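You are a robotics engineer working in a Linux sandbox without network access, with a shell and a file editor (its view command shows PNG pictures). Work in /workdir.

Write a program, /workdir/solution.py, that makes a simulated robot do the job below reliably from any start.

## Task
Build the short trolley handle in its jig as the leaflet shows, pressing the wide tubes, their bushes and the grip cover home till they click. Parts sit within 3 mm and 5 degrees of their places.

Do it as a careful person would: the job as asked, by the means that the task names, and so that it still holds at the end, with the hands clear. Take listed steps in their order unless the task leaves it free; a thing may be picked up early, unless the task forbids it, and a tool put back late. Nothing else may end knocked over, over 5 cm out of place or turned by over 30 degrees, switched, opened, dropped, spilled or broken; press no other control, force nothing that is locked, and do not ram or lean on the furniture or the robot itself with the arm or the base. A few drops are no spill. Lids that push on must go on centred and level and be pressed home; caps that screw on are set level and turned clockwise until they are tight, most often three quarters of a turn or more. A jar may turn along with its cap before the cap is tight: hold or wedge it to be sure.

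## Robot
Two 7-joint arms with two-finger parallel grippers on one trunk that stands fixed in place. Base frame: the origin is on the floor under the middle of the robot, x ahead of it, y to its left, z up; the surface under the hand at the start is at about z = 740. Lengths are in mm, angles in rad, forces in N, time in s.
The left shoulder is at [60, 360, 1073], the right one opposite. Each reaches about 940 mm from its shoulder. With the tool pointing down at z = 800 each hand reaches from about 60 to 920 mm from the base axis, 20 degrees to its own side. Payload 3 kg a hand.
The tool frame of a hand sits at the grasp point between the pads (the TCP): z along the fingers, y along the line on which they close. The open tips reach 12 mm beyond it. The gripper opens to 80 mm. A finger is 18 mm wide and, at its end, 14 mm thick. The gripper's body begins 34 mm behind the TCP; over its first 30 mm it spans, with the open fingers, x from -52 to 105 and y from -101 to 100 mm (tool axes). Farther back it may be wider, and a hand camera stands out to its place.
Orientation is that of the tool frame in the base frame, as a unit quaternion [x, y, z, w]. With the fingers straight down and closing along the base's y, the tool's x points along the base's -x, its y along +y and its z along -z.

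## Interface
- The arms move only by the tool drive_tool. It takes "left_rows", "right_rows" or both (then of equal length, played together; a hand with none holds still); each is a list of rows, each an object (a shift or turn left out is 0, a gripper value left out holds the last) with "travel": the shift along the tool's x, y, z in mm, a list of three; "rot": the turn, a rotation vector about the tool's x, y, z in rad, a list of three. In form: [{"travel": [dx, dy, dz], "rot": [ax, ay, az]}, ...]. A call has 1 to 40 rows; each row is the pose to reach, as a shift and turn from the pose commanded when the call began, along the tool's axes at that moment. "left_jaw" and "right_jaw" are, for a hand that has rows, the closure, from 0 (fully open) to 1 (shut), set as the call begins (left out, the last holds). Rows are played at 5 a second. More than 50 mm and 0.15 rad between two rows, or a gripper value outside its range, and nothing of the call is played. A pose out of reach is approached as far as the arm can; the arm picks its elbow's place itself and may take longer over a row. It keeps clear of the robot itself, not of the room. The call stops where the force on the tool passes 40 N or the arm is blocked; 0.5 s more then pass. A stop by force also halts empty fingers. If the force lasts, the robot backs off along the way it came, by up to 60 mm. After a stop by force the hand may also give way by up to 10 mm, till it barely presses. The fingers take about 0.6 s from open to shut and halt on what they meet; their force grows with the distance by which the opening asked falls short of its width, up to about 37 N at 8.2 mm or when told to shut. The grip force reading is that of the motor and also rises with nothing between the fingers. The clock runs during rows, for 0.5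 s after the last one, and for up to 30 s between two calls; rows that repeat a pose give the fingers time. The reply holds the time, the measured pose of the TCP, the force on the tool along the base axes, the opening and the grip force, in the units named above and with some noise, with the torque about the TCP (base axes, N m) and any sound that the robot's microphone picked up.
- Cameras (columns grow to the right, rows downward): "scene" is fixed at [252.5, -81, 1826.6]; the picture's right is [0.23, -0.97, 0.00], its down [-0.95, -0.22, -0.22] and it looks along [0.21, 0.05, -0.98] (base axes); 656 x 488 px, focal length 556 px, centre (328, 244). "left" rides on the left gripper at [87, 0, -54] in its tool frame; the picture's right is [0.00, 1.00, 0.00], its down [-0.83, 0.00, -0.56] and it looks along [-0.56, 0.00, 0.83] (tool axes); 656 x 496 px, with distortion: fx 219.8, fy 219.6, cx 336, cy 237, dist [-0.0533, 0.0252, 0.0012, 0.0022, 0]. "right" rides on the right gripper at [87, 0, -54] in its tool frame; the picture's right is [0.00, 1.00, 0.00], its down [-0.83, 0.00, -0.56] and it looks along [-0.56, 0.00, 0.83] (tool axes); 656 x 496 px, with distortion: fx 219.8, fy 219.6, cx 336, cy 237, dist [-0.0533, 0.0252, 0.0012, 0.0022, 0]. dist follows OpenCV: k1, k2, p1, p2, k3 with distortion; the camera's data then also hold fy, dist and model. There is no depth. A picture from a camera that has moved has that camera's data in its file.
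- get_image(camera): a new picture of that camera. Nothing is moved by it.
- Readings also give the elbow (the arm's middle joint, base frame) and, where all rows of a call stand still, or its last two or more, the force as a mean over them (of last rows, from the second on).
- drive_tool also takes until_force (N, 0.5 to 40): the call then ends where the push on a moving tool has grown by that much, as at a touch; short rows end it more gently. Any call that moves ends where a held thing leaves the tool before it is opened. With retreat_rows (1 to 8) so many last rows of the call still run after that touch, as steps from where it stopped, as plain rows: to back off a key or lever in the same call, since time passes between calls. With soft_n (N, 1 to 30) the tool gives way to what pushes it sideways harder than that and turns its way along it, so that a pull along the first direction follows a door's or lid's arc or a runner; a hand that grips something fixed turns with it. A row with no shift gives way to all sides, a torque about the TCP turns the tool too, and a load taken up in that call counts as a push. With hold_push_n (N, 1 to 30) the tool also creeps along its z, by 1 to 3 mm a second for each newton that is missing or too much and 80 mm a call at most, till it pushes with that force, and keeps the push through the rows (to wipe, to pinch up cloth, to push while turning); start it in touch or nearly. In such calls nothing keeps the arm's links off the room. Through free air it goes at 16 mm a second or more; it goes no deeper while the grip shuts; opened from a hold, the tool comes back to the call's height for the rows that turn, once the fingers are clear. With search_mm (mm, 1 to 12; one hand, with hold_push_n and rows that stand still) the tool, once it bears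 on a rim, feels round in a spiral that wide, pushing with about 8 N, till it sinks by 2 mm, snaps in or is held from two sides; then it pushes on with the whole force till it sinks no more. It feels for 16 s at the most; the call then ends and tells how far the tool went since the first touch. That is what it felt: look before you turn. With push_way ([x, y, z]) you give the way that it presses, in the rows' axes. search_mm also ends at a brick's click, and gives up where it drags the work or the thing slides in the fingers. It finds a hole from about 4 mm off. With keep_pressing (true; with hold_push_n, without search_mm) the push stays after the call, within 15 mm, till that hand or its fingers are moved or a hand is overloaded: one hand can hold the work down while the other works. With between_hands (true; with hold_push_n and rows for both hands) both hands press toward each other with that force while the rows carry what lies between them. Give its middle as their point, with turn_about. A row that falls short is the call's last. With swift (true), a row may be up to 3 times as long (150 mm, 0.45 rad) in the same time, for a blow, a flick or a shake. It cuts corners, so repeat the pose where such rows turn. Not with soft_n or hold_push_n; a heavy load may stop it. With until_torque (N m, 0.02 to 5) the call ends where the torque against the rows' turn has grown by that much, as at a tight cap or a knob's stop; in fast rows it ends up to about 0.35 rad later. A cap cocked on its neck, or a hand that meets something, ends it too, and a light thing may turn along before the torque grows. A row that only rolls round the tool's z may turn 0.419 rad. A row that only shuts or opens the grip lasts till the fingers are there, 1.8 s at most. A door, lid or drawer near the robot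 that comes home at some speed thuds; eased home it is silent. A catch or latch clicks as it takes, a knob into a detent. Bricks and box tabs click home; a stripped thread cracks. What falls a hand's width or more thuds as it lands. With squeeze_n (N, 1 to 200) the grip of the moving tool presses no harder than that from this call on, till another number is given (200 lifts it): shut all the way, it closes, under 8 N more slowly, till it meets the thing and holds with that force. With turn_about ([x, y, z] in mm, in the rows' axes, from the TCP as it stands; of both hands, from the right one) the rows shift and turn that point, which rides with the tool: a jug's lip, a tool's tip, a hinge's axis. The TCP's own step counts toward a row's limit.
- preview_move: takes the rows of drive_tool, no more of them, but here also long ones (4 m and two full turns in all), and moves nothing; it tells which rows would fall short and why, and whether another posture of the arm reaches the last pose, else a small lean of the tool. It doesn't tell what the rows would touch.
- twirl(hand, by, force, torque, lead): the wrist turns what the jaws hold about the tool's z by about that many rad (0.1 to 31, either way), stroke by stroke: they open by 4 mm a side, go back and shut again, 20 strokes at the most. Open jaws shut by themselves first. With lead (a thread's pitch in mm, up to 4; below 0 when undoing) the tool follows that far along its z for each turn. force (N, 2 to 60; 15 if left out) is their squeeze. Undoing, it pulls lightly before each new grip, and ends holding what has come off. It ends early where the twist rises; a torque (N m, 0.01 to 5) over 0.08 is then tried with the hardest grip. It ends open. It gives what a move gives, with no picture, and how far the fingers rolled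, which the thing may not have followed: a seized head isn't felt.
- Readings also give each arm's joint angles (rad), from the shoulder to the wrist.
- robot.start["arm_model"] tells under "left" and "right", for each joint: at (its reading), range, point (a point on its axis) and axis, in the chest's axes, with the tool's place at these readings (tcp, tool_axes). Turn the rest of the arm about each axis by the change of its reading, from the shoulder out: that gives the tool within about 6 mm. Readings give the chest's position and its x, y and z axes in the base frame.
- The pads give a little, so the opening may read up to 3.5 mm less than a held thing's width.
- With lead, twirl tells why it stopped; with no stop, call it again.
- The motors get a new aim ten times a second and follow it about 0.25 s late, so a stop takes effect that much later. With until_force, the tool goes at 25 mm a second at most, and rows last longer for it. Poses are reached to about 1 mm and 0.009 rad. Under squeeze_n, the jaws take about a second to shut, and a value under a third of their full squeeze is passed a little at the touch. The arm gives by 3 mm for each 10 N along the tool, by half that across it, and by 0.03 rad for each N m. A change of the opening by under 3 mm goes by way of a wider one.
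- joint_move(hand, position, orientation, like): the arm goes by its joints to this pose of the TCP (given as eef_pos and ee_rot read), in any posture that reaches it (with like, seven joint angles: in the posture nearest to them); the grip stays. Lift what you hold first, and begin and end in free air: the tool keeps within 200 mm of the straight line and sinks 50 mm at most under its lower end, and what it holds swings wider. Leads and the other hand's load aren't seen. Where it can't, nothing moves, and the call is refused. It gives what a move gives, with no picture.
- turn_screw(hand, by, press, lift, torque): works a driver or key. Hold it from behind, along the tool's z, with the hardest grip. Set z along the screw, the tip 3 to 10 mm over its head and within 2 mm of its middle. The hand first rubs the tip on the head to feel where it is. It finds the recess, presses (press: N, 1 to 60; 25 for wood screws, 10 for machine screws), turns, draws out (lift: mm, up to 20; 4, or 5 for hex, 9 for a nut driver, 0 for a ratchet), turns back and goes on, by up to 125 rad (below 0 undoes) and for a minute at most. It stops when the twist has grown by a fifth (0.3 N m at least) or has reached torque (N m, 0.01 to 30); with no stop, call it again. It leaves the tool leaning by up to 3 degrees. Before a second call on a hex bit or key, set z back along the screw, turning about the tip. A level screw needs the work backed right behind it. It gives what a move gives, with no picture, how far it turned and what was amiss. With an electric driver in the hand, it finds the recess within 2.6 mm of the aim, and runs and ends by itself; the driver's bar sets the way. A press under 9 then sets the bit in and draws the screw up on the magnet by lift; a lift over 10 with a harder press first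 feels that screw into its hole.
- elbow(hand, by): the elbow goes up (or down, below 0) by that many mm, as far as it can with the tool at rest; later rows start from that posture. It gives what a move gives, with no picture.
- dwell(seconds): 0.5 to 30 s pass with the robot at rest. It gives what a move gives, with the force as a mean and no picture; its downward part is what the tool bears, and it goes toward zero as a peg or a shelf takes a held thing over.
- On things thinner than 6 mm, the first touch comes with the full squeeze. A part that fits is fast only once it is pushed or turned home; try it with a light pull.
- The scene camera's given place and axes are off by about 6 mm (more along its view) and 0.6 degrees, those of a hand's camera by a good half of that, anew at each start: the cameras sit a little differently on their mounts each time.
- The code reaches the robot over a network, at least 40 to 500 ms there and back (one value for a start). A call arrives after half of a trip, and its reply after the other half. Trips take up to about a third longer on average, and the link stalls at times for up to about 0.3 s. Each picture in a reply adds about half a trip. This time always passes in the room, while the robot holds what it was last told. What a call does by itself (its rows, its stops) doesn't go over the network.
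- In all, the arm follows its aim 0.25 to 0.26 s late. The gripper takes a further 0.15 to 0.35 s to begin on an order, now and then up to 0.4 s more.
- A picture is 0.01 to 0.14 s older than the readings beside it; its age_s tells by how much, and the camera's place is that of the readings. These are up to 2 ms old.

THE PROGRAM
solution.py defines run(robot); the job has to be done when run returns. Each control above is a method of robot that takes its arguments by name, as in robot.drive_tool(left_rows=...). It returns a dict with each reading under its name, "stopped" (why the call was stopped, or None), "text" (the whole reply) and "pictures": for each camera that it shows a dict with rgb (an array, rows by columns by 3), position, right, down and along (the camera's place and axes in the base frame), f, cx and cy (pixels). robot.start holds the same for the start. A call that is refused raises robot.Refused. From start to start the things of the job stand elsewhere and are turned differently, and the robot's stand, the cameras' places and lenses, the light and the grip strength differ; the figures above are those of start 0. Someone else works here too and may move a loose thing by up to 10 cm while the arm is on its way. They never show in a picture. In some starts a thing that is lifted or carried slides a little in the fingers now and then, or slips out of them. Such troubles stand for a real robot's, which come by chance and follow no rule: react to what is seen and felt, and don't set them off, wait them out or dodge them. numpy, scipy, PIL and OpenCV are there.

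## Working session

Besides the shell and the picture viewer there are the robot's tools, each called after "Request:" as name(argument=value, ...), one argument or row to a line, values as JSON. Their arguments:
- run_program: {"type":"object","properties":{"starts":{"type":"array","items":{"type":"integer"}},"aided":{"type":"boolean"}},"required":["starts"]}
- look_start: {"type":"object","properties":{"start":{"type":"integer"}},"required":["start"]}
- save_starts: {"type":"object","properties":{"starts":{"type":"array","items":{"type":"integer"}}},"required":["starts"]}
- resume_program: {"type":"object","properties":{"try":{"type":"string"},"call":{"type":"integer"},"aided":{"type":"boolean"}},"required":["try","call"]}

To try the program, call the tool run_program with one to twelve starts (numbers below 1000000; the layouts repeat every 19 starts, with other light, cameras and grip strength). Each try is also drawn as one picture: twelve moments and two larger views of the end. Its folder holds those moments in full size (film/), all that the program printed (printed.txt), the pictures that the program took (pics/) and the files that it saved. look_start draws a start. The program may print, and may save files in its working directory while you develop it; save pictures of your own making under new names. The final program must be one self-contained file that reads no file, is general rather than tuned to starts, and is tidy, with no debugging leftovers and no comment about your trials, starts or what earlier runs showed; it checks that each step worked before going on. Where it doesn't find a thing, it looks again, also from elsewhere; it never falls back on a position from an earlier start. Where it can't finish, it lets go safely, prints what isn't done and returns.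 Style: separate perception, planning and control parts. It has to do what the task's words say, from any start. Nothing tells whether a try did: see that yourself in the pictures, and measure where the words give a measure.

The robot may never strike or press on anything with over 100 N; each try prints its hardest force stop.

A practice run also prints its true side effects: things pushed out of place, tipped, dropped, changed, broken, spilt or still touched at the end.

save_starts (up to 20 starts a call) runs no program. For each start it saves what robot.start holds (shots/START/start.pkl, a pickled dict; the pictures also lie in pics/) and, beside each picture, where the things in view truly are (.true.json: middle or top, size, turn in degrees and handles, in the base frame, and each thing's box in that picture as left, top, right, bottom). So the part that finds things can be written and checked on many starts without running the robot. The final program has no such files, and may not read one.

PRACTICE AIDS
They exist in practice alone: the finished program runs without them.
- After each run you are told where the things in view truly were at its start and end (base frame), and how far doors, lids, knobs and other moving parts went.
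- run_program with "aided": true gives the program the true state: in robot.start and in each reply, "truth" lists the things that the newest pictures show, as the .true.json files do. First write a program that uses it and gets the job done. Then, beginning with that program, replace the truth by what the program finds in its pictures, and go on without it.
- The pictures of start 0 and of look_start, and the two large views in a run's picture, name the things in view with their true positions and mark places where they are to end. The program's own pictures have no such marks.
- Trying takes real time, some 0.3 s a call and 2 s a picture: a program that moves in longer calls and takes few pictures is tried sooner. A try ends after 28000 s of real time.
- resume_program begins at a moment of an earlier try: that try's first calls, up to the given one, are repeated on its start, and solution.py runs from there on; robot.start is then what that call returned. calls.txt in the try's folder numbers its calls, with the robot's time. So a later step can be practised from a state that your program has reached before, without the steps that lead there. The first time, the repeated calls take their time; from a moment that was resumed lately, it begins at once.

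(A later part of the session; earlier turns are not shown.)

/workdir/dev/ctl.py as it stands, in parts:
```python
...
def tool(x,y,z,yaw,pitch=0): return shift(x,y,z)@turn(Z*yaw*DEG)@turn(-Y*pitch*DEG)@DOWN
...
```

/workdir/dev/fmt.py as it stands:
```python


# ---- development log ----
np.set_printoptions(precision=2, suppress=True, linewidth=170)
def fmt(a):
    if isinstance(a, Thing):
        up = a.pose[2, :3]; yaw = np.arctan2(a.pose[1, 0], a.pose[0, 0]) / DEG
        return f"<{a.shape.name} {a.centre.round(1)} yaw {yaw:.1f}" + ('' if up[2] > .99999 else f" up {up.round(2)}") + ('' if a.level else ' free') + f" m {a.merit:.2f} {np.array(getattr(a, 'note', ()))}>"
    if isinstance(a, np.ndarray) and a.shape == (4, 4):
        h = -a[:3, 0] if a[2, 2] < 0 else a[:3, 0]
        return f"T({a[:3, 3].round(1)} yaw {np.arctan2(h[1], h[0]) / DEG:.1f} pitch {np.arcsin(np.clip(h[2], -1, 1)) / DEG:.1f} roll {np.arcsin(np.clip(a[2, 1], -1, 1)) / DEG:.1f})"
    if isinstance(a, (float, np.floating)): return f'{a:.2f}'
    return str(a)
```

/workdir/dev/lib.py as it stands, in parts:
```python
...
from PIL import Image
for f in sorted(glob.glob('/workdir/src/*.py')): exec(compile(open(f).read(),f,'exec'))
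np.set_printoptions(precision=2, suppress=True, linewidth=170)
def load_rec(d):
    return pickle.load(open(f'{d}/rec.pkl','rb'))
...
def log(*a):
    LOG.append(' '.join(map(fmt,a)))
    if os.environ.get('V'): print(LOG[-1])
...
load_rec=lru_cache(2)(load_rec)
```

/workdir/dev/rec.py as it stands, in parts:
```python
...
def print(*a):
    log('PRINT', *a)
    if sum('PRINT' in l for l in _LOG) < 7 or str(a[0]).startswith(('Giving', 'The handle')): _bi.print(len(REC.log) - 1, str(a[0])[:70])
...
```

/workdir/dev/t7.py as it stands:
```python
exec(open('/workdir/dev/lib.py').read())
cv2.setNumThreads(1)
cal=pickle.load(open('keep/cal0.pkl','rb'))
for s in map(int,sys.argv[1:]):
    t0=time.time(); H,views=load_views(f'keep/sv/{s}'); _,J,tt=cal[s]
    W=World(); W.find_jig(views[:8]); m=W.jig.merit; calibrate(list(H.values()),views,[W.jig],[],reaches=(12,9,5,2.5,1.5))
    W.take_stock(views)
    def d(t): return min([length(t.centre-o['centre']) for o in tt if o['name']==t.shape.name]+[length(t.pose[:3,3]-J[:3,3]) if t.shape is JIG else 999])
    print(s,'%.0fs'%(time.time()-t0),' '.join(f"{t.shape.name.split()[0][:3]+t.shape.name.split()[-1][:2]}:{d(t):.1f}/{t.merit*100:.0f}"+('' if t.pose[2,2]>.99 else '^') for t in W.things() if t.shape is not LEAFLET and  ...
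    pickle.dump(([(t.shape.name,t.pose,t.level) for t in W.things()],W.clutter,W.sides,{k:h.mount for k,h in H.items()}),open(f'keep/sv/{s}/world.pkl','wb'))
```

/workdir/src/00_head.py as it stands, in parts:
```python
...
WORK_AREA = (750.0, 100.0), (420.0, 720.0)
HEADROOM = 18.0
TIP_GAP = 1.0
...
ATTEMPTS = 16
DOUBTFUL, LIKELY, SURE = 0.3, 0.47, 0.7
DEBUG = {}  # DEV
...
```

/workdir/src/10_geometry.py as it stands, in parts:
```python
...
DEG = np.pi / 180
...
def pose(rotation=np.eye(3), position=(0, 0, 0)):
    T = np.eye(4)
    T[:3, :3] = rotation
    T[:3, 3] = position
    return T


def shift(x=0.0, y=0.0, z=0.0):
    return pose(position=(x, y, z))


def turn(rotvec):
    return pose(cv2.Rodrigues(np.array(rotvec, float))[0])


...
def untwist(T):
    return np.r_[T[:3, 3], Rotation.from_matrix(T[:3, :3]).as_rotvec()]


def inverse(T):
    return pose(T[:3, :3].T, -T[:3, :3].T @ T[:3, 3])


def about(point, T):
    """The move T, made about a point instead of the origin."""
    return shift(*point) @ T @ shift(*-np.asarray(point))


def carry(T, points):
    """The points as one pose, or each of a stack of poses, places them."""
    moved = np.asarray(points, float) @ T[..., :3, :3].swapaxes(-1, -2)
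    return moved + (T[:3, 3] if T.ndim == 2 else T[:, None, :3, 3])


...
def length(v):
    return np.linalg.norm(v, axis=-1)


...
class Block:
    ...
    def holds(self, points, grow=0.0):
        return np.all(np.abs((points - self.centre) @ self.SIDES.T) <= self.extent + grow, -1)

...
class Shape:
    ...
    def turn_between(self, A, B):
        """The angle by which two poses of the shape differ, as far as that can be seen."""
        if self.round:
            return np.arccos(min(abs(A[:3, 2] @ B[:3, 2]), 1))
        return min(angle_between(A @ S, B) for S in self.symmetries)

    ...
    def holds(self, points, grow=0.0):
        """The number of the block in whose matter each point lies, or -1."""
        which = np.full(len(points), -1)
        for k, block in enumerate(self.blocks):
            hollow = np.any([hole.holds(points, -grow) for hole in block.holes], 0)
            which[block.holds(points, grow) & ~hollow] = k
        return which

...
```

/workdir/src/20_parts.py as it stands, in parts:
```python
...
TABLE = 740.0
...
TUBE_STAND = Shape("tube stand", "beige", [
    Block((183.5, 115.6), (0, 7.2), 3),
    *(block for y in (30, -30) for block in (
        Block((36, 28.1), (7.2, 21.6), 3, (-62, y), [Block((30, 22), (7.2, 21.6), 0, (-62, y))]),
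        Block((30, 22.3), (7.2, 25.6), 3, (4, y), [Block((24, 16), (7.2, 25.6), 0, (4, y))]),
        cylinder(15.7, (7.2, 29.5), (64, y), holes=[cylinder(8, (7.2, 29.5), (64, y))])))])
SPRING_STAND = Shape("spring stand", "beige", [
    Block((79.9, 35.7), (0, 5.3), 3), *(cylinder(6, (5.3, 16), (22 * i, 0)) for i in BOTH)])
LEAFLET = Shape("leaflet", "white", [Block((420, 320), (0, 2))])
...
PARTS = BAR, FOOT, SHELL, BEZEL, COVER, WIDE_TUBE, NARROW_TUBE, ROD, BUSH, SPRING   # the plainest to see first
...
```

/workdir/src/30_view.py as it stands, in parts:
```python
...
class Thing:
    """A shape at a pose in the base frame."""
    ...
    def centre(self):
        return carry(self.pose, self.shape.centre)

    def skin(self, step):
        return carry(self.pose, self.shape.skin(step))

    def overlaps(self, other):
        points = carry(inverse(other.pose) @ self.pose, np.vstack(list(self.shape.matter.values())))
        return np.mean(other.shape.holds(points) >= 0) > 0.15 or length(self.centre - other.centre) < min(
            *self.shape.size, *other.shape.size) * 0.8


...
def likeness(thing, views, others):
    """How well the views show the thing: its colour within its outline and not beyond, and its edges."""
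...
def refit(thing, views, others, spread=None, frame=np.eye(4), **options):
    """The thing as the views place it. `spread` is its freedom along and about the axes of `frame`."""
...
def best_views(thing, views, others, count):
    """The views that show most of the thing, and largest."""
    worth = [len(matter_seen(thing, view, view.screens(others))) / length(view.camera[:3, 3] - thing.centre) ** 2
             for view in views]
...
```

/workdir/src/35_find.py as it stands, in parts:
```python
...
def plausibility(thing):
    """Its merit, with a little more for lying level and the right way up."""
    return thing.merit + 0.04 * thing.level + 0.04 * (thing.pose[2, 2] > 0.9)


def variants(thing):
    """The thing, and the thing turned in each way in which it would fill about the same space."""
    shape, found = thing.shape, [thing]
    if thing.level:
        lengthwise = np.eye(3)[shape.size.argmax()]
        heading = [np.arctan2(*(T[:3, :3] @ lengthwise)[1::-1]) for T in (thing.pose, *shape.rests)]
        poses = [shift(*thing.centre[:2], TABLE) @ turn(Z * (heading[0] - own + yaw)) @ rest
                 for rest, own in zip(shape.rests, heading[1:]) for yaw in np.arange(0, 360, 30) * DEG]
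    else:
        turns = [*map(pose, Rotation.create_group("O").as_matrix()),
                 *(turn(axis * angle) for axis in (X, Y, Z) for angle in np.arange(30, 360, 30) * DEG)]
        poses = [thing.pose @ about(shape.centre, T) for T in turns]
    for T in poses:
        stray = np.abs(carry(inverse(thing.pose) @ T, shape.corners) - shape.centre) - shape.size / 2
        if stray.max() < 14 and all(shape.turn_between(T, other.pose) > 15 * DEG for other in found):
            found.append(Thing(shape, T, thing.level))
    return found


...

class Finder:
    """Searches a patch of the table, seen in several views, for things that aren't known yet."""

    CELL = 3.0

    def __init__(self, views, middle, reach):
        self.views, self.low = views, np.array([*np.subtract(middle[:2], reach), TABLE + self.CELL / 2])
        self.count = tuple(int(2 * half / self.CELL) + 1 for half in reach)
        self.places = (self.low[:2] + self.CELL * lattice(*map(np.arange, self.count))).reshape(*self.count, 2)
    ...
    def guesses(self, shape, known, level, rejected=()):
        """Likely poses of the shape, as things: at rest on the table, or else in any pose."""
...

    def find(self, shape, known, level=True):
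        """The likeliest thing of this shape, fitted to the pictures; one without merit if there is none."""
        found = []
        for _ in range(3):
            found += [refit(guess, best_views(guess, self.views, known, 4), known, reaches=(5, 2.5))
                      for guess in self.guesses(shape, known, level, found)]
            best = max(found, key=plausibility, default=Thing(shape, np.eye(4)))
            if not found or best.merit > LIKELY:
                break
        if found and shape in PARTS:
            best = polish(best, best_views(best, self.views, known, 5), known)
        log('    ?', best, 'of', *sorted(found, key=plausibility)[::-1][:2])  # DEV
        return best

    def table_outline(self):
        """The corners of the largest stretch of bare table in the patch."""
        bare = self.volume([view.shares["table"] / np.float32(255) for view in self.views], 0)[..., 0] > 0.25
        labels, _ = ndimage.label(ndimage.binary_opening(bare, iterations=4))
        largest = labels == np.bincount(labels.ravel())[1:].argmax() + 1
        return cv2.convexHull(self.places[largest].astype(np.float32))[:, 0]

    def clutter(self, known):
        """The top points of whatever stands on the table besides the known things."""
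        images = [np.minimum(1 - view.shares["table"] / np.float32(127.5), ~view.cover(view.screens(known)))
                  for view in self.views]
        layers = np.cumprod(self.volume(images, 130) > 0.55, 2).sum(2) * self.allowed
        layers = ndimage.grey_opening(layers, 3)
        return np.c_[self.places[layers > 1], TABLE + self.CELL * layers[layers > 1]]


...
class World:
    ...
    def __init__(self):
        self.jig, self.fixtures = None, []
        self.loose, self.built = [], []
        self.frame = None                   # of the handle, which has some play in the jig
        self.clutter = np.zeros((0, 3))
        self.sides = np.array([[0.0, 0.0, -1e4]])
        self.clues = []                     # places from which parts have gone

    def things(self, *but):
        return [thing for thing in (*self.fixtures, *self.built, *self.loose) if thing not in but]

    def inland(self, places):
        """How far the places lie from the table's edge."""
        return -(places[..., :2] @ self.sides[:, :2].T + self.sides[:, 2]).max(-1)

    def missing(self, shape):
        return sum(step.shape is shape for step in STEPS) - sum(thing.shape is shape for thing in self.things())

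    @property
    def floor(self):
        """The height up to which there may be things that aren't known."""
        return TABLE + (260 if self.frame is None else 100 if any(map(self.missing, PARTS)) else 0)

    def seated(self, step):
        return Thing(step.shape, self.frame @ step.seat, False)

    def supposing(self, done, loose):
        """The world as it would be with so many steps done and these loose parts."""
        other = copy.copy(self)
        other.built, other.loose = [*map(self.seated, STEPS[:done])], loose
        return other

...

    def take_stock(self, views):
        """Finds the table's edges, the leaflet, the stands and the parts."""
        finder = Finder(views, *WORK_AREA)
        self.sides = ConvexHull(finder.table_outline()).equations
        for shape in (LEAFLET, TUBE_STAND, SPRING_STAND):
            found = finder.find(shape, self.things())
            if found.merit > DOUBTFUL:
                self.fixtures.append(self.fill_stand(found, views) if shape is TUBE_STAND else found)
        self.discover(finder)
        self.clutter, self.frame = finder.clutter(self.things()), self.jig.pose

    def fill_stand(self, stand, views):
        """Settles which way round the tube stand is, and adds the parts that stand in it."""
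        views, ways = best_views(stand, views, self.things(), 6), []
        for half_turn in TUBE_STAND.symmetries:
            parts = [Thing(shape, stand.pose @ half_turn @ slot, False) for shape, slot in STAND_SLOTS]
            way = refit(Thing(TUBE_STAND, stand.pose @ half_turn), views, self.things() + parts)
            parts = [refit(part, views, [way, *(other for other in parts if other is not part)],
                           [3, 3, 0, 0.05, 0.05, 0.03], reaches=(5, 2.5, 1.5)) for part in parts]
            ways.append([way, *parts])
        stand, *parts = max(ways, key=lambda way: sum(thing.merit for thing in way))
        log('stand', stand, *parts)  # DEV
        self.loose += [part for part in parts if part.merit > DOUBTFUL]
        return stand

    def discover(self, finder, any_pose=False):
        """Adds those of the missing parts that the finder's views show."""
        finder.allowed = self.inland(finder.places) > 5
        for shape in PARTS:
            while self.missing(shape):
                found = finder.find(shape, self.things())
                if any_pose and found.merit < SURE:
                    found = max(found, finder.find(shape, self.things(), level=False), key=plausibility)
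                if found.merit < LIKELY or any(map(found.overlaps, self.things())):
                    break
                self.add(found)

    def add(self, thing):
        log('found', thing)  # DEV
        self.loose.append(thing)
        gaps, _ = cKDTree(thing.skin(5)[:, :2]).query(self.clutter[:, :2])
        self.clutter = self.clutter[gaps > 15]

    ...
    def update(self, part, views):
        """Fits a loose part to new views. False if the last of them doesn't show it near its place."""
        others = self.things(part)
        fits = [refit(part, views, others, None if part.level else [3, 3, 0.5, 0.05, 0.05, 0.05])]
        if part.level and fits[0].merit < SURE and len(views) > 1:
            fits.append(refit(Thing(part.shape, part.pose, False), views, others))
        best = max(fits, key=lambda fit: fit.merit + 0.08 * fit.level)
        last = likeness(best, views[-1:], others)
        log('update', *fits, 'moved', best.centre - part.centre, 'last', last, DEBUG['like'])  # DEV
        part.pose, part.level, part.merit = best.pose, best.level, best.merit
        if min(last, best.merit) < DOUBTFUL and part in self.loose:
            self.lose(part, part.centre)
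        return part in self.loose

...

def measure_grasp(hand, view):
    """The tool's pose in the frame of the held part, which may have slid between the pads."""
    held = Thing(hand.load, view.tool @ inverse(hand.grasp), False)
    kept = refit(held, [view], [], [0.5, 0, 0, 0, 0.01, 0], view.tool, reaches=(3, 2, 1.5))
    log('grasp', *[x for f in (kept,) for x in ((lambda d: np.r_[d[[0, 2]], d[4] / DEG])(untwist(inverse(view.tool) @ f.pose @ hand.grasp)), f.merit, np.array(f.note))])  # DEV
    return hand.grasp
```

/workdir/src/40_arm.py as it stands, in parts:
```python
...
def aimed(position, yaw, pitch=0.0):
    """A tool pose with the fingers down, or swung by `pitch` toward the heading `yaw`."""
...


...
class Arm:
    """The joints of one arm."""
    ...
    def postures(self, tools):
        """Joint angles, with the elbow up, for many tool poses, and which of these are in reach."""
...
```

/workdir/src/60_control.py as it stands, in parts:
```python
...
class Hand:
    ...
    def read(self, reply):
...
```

View /workdir/pics/m.png

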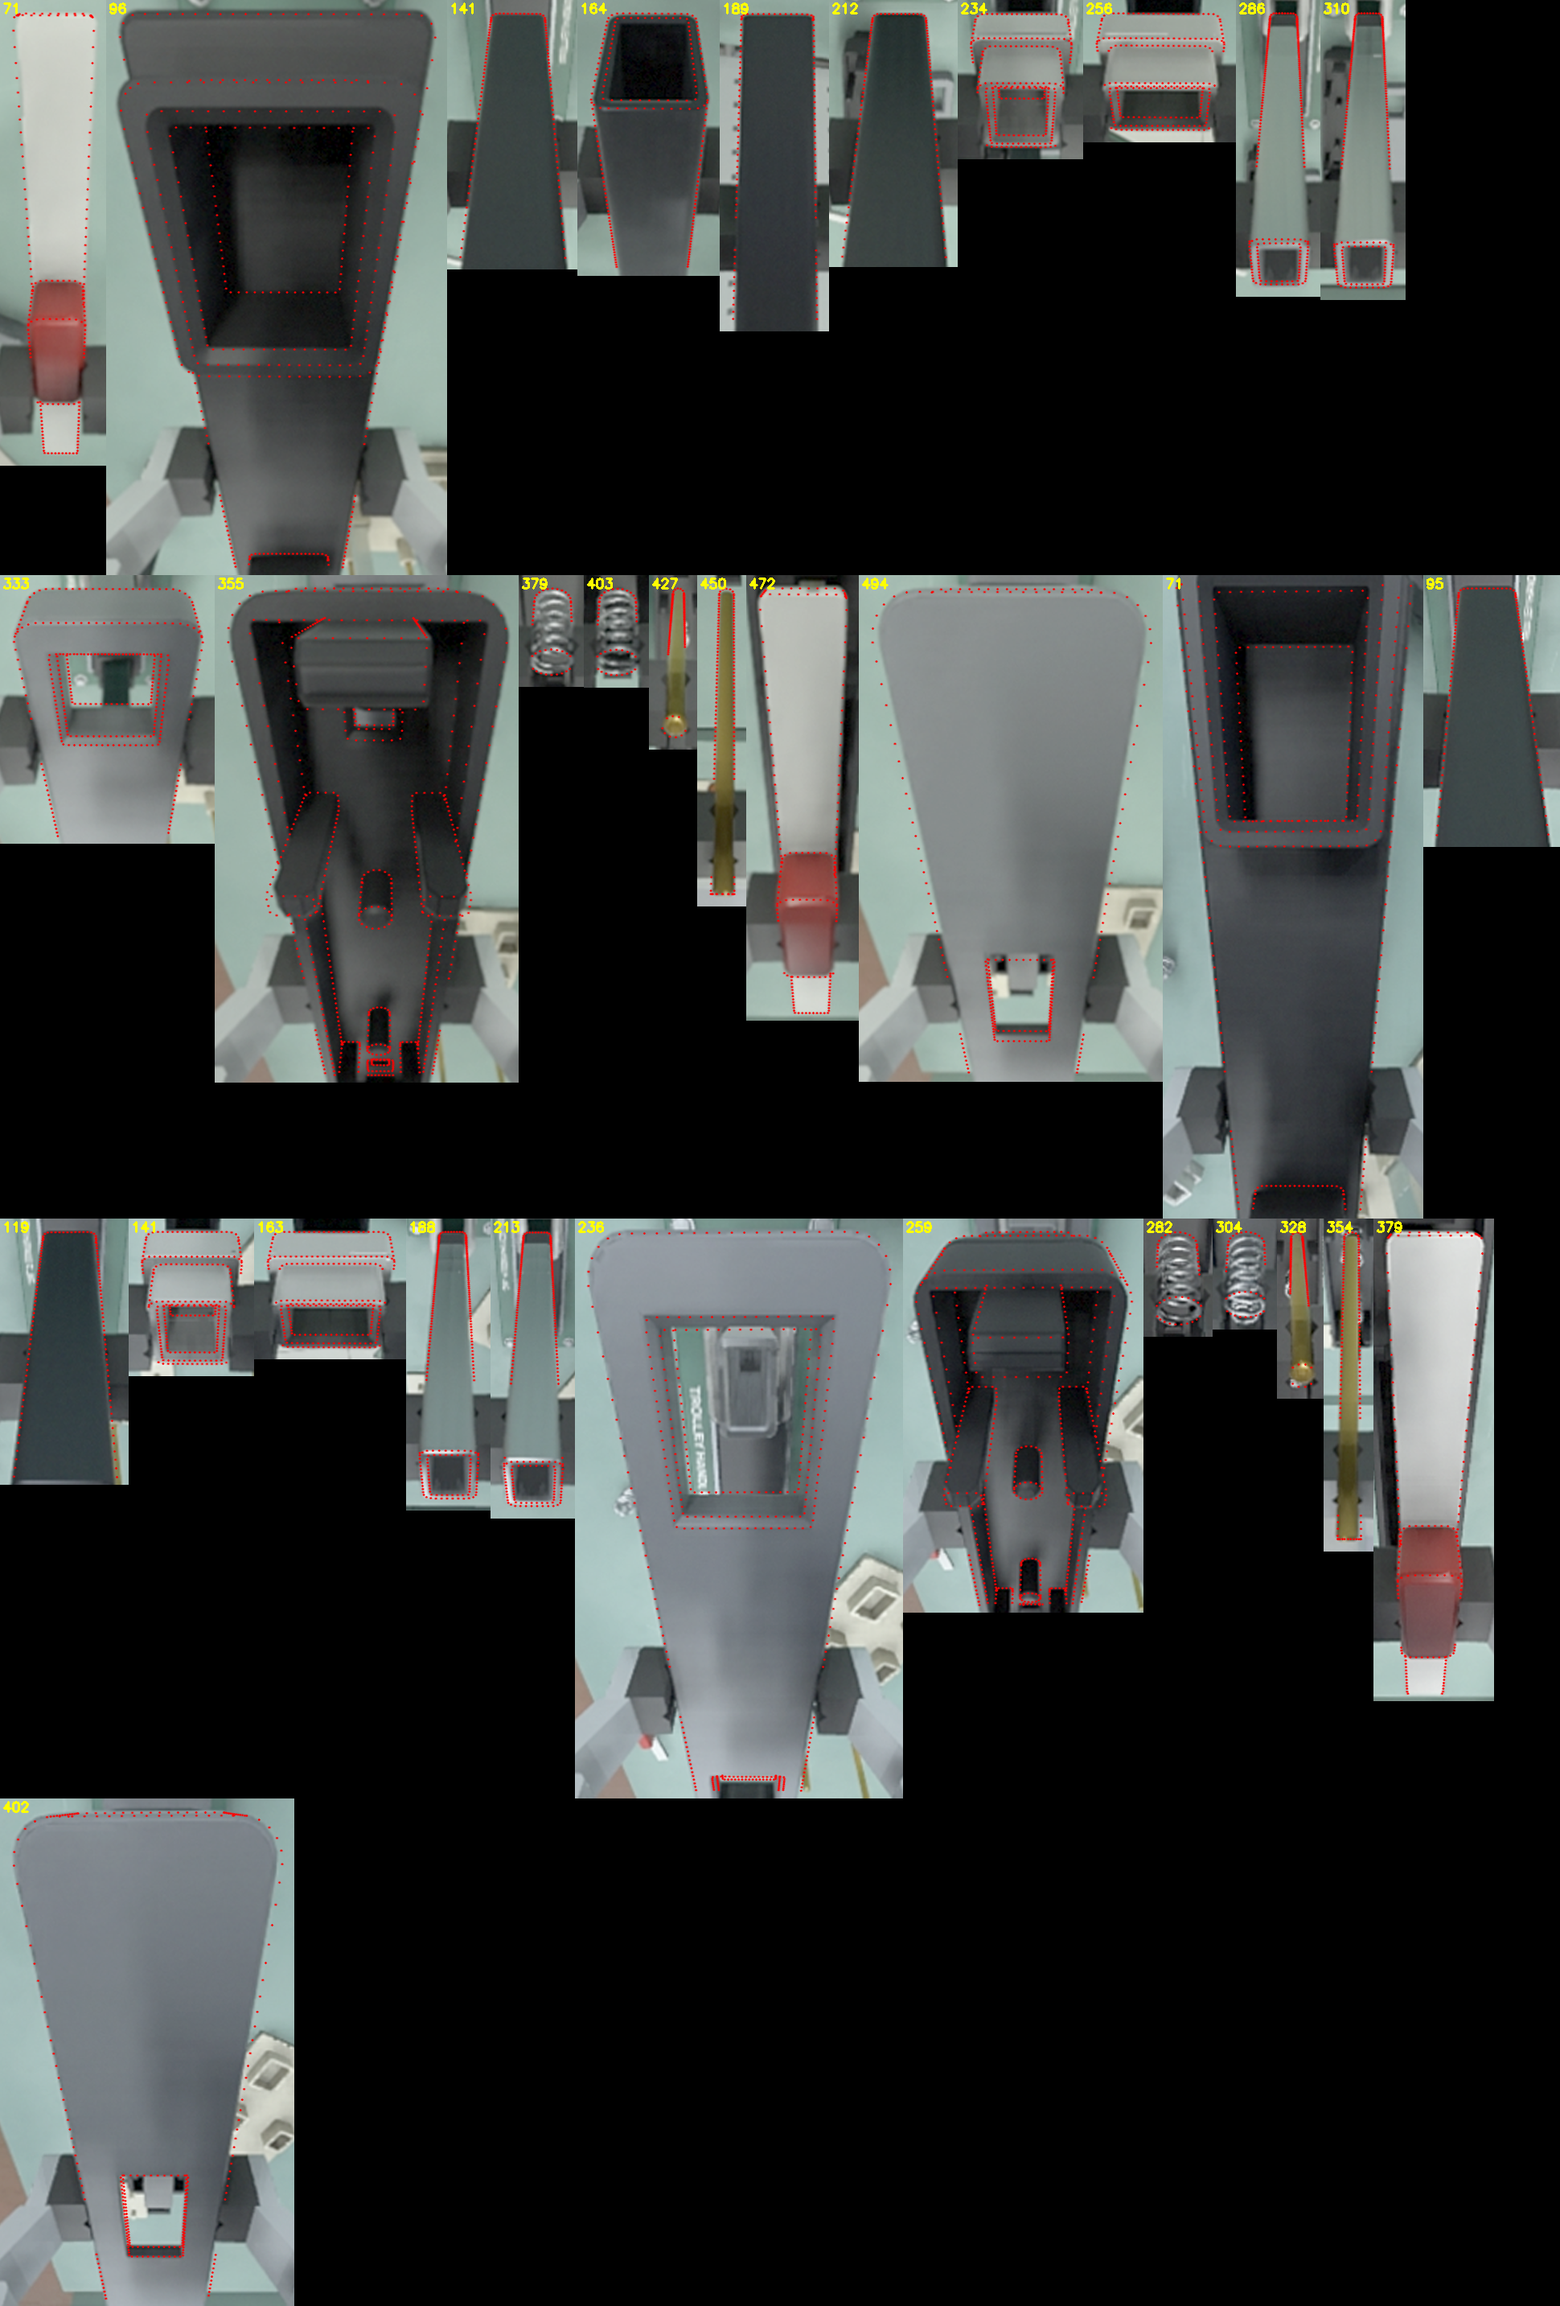

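```bash
cd /workdir && cp -r src keep/src_018 && cat > dev/ed.py <<'EOF'
def sub(f,a,b):
    s=open(f).read(); assert s.count(a)==1,(f,a,s.count(a)); open(f,'w').write(s.replace(a,b))
def cut(f,a,b,new):
    """replace from marker a up to (not including) marker b; b=None: to the end"""
    s=open(f).read(); assert s.count(a)==1,(f,a,s.count(a)); i=s.index(a); j=len(s) if b is None else s.index(b,i+1); open(f,'w').write(s[:i]+new+s[j:])
HD,G,PT,V,F,A,P,C,T=['/workdir/src/'+n+'.py' for n in '00_head 10_geometry 20_parts 30_view 35_find 40_arm 50_plan 60_control 70_task'.split()]
EOF
python - <<'EOF'
exec(open('/workdir/dev/ed.py').read())
sub(HD,"DOUBTFUL, LIKELY, SURE = 0.3, 0.47, 0.7","DOUBTFUL, LIKELY, SURE = 0.3, 0.52, 0.7")
cut(F,"def variants(thing):","class Finder:",'''def oddness(thing, others):
    """How much speaks against a pose: cutting into other things, or resting on nothing."""
    skin = thing.shape.skin(3)
    skin = carry(thing.pose, skin[thing.shape.holds(skin, 0.5) >= 0])
    cuts, gaps = [np.mean(skin[:, 2] < TABLE - 2)], [skin[:, 2].min() - TABLE]
    for other in others:
        if length(other.centre - thing.centre) < other.shape.radius + thing.shape.radius:
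            cuts.append(np.mean(other.shape.holds(carry(inverse(other.pose), skin), -1) >= 0) + thing.overlaps(other))
            if not thing.level:
                gaps.append(cKDTree(other.skin(4)).query(skin[::3], distance_upper_bound=30)[0].min())
    return min(8 * max(cuts), 0.25 + max(cuts)) + np.clip((min(gaps) - 3) / 40, 0, 0.4)


def tried(guess, views, others, reaches):
    """The guess fitted to the views, its merit lessened by what speaks against its pose."""
    fit = refit(guess, views, others, reaches=reaches)
    fit.merit -= oddness(fit, others) if fit.shape in PARTS else 0
    return fit


def variants(thing, any_pose):
    """The thing, and the thing turned in each way in which it would fill about the same space."""
    shape, found = thing.shape, [thing]
    lengthwise = np.eye(3)[shape.size.argmax()]
    heading = [np.arctan2(*(T[:3, :3] @ lengthwise)[1::-1]) for T in (thing.pose, *shape.rests)]
    options = [Thing(shape, shift(*thing.centre[:2], TABLE) @ turn(Z * (heading[0] - own + yaw)) @ rest)
               for rest, own in zip(shape.rests, heading[1:]) for yaw in np.arange(0, 360, 30) * DEG]
    if any_pose:
        turns = [*map(pose, Rotation.create_group("O").as_matrix()),
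                 *(turn(axis * angle) for axis in (X, Y, Z) for angle in np.arange(30, 360, 30) * DEG)]
        options += [Thing(shape, thing.pose @ about(shape.centre, T), False) for T in turns]
    for new in options:
        stray = np.abs(carry(inverse(thing.pose) @ new.pose, shape.corners) - shape.centre) - shape.size / 2
        if stray.max() < 14 and all(old.level != new.level or shape.turn_between(old.pose, new.pose) > 15 * DEG
                                    for old in found):
            found.append(new)
    return found


def polish(thing, views, others, any_pose):
    """The best fit among the thing's variants."""
    rough = sorted((tried(guess, views[:3], others, (4, 2.5)) for guess in variants(thing, any_pose)), key=plausibility)
    fine = [tried(guess, views, others, (2.5, 2, 1.5)) for guess in rough[-4:]]
    log('    polish', *sorted(fine, key=plausibility)[::-1][:3])  # DEV
    return max(fine, key=plausibility)


''')
cut(F,"    def find(self, shape","    def table_outline",'''    def find(self, shape, known, any_pose=False, rejected=()):
        """The likeliest thing of this shape, fitted to the pictures; one without merit if there is none."""
        best = Thing(shape, np.eye(4))
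        for level in (True, False)[:1 + any_pose]:
            seen = list(rejected)
            for enough in (SURE, LIKELY, DOUBTFUL):
                if best.merit > enough:
                    break
                found = [tried(guess, best_views(guess, self.views, known, 4), known, (5, 2.5))
                         for guess in self.guesses(shape, known, level, seen)]
                seen += found
                for guess in sorted(found, key=plausibility, reverse=True)[:3]:
                    if guess.merit > best.merit - 0.15 and length(guess.centre - best.centre) > 12:
                        if shape in PARTS:
                            guess = polish(guess, best_views(guess, self.views, known, 5), known, not level)
                        if all(length(guess.centre - other.centre) > 15 for other in rejected):
                            best = max(best, guess, key=plausibility)
        log('    ?', best)  # DEV
        return best

''')
sub(F,"""        self.clues = []                     # places from which parts have gone
""","""        self.clues = []                     # places from which parts have gone
        self.doubts = []                    # guesses that did not look right from near by
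""")
sub(F,"100 if any(map(self.missing, PARTS)) else 0)","110 if self.incomplete else 0)")
sub(F,"""    @property
    def floor(self):""","""    @property
    def incomplete(self):
        return any(map(self.missing, PARTS))

    @property
    def floor(self):""")
cut(F,"    def take_stock","    def fill_stand",'''    def finder(self, views, *patch):
        """A finder that looks for parts on the table and within the arms' reach."""
        finder = Finder(views, *patch)
        finder.allowed = (self.inland(finder.places) > 0) & (length(np.abs(finder.places) - SHOULDER) < 960)
        return finder

    def take_stock(self, views):
        """Finds the table's edges, the leaflet, the stands, and the parts that are plain to see."""
        finder = Finder(views, *WORK_AREA)
        self.sides = ConvexHull(finder.table_outline()).equations
        for shape in (LEAFLET, TUBE_STAND, SPRING_STAND):
            found = finder.find(shape, self.things())
            if found.merit > DOUBTFUL:
                self.fixtures.append(self.fill_stand(found, views) if shape is TUBE_STAND else found)
        near = self.finder(views, *WORK_AREA)
        for shape in PARTS:
            while self.missing(shape) and (found := near.find(shape, self.things())).merit > LIKELY and found.upright:
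                self.add(found)
        clutter = finder.clutter(self.things())
        self.clutter, self.frame = clutter[self.inland(clutter) > 5], self.jig.pose

''')
sub(F,".sum(2) * self.allowed",".sum(2)")
cut(F,"    def discover","    def add(",'''    def review(self, guess, views):
        """Settles how a guessed part lies, and keeps it if the views bear it out."""
        part = polish(guess, views, self.things(), any_pose=True)
        log('review', guess, '->', part)  # DEV
        if part.merit > LIKELY:
            self.add(part)
        else:
            self.doubts.append(part)

''')
cut(F,"        fits = [refit(part, views, others, None","        if min(last",'''        best = refit(part, views, others, None if part.level else [3, 3, 0.5, 0.05, 0.05, 0.05])
        last = likeness(best, views[-1:], others)
        log('update', best, 'moved', best.centre - part.centre, 'last', last, DEBUG['like'])  # DEV
        part.pose, part.merit = best.pose, best.merit
''')
cut(F,"def measure_grasp",None,'''def measure_grasp(hand, views):
    """The tool's pose in the frame of the held part, which may have slid down or turned between the pads."""
    held, closing = hand.held()[0], hand.tool[:3, 1]
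    down = closing[2] * closing - Z + 0.2 * hand.tool[:3, 2]
    down /= length(down)
    frame = pose(np.transpose([np.cross(closing, down), closing, down]))
    pads = carry(hand.tool, 3 * Z)

    def fitted(slide, angle):
        guess = Thing(held.shape, shift(*slide * down) @ about(pads, turn(closing * angle)) @ held.pose, False)
        spread = [0.5 * (len(views) > 1), 0.3, 2, 0, 0.05 if angle or len(views) > 1 else 0, 0]
        fit = refit(guess, views, [], spread, frame, reaches=(5, 3, 2, 1.5))
        fit.pose = shift(*closing * (closing @ (held.centre - fit.centre))) @ fit.pose
        fit.merit -= 0.004 * length(fit.centre - held.centre) + 0.08 * bool(angle)
        return fit

    best = max((fitted(slide, angle * DEG) for slide in (0, 4, 9) for angle in (0, 4, -4, 13, -13, 25, -25)),
               key=lambda fit: fit.merit)
    d = untwist(inverse(hand.tool) @ best.pose @ hand.grasp)  # DEV
    log('grasp', best.merit, 'SLID' * int(length(d[:3]) > 1.5 or abs(d[4]) > DEG), np.r_[d[[0, 2]], d[4] / DEG].round(1))  # DEV
    return inverse(best.pose) @ hand.tool
''')
sub(V,"""    def skin(self, step):
        return carry""","""    @property
    def upright(self):
        return max((self.pose @ S)[2, 2] for S in self.shape.symmetries) > 0.99

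    def skin(self, step):
        return carry""")
sub(F,"0.04 * (thing.pose[2, 2] > 0.9)","0.04 * thing.upright")
sub(HD,"HEADROOM = 18.0","SHOULDER = (60.0, 360.0)\nHEADROOM = 18.0")
EOF
python - <<'EOF'
exec(open('/workdir/dev/lib.py').read())
rec=load_rec('runs/018_start6'); A=Arm(rec[0][2],'right')
for p in [(560,-600,1050),(560,-600,1130),(600,-600,1130),(640,-560,1130),(600,-640,1150)]: print(p,A.postures([aimed(p,0)]))
EOF
(python dev/t7.py 0 1 2 3 4 5 6 7 8 > /tmp/a.txt 2>&1 &  python dev/t7.py 9 10 11 12 13 14 15 16 17 18 > /tmp/b.txt 2>&1 &) ; sleep 1
```

```text
(560, -600, 1050) (array([[-0.52,  0.04,  0.07,  2.07, -0.  ,  1.03, -0.44]]), array([ True]))
(560, -600, 1130) (array([[-0.52, -0.02,  0.08,  1.93,  0.  ,  1.22, -0.45]]), array([ True]))
(600, -600, 1130) (array([[-0.49,  0.1 ,  0.08,  1.79, -0.01,  1.25, -0.41]]), array([ True]))
(640, -560, 1130) (array([[-0.4 ,  0.17,  0.08,  1.7 , -0.01,  1.27, -0.32]]), array([ True]))
(600, -640, 1150) (array([[-0.55,  0.15,  0.08,  1.68, -0.01,  1.32, -0.47]]), array([ True]))
```

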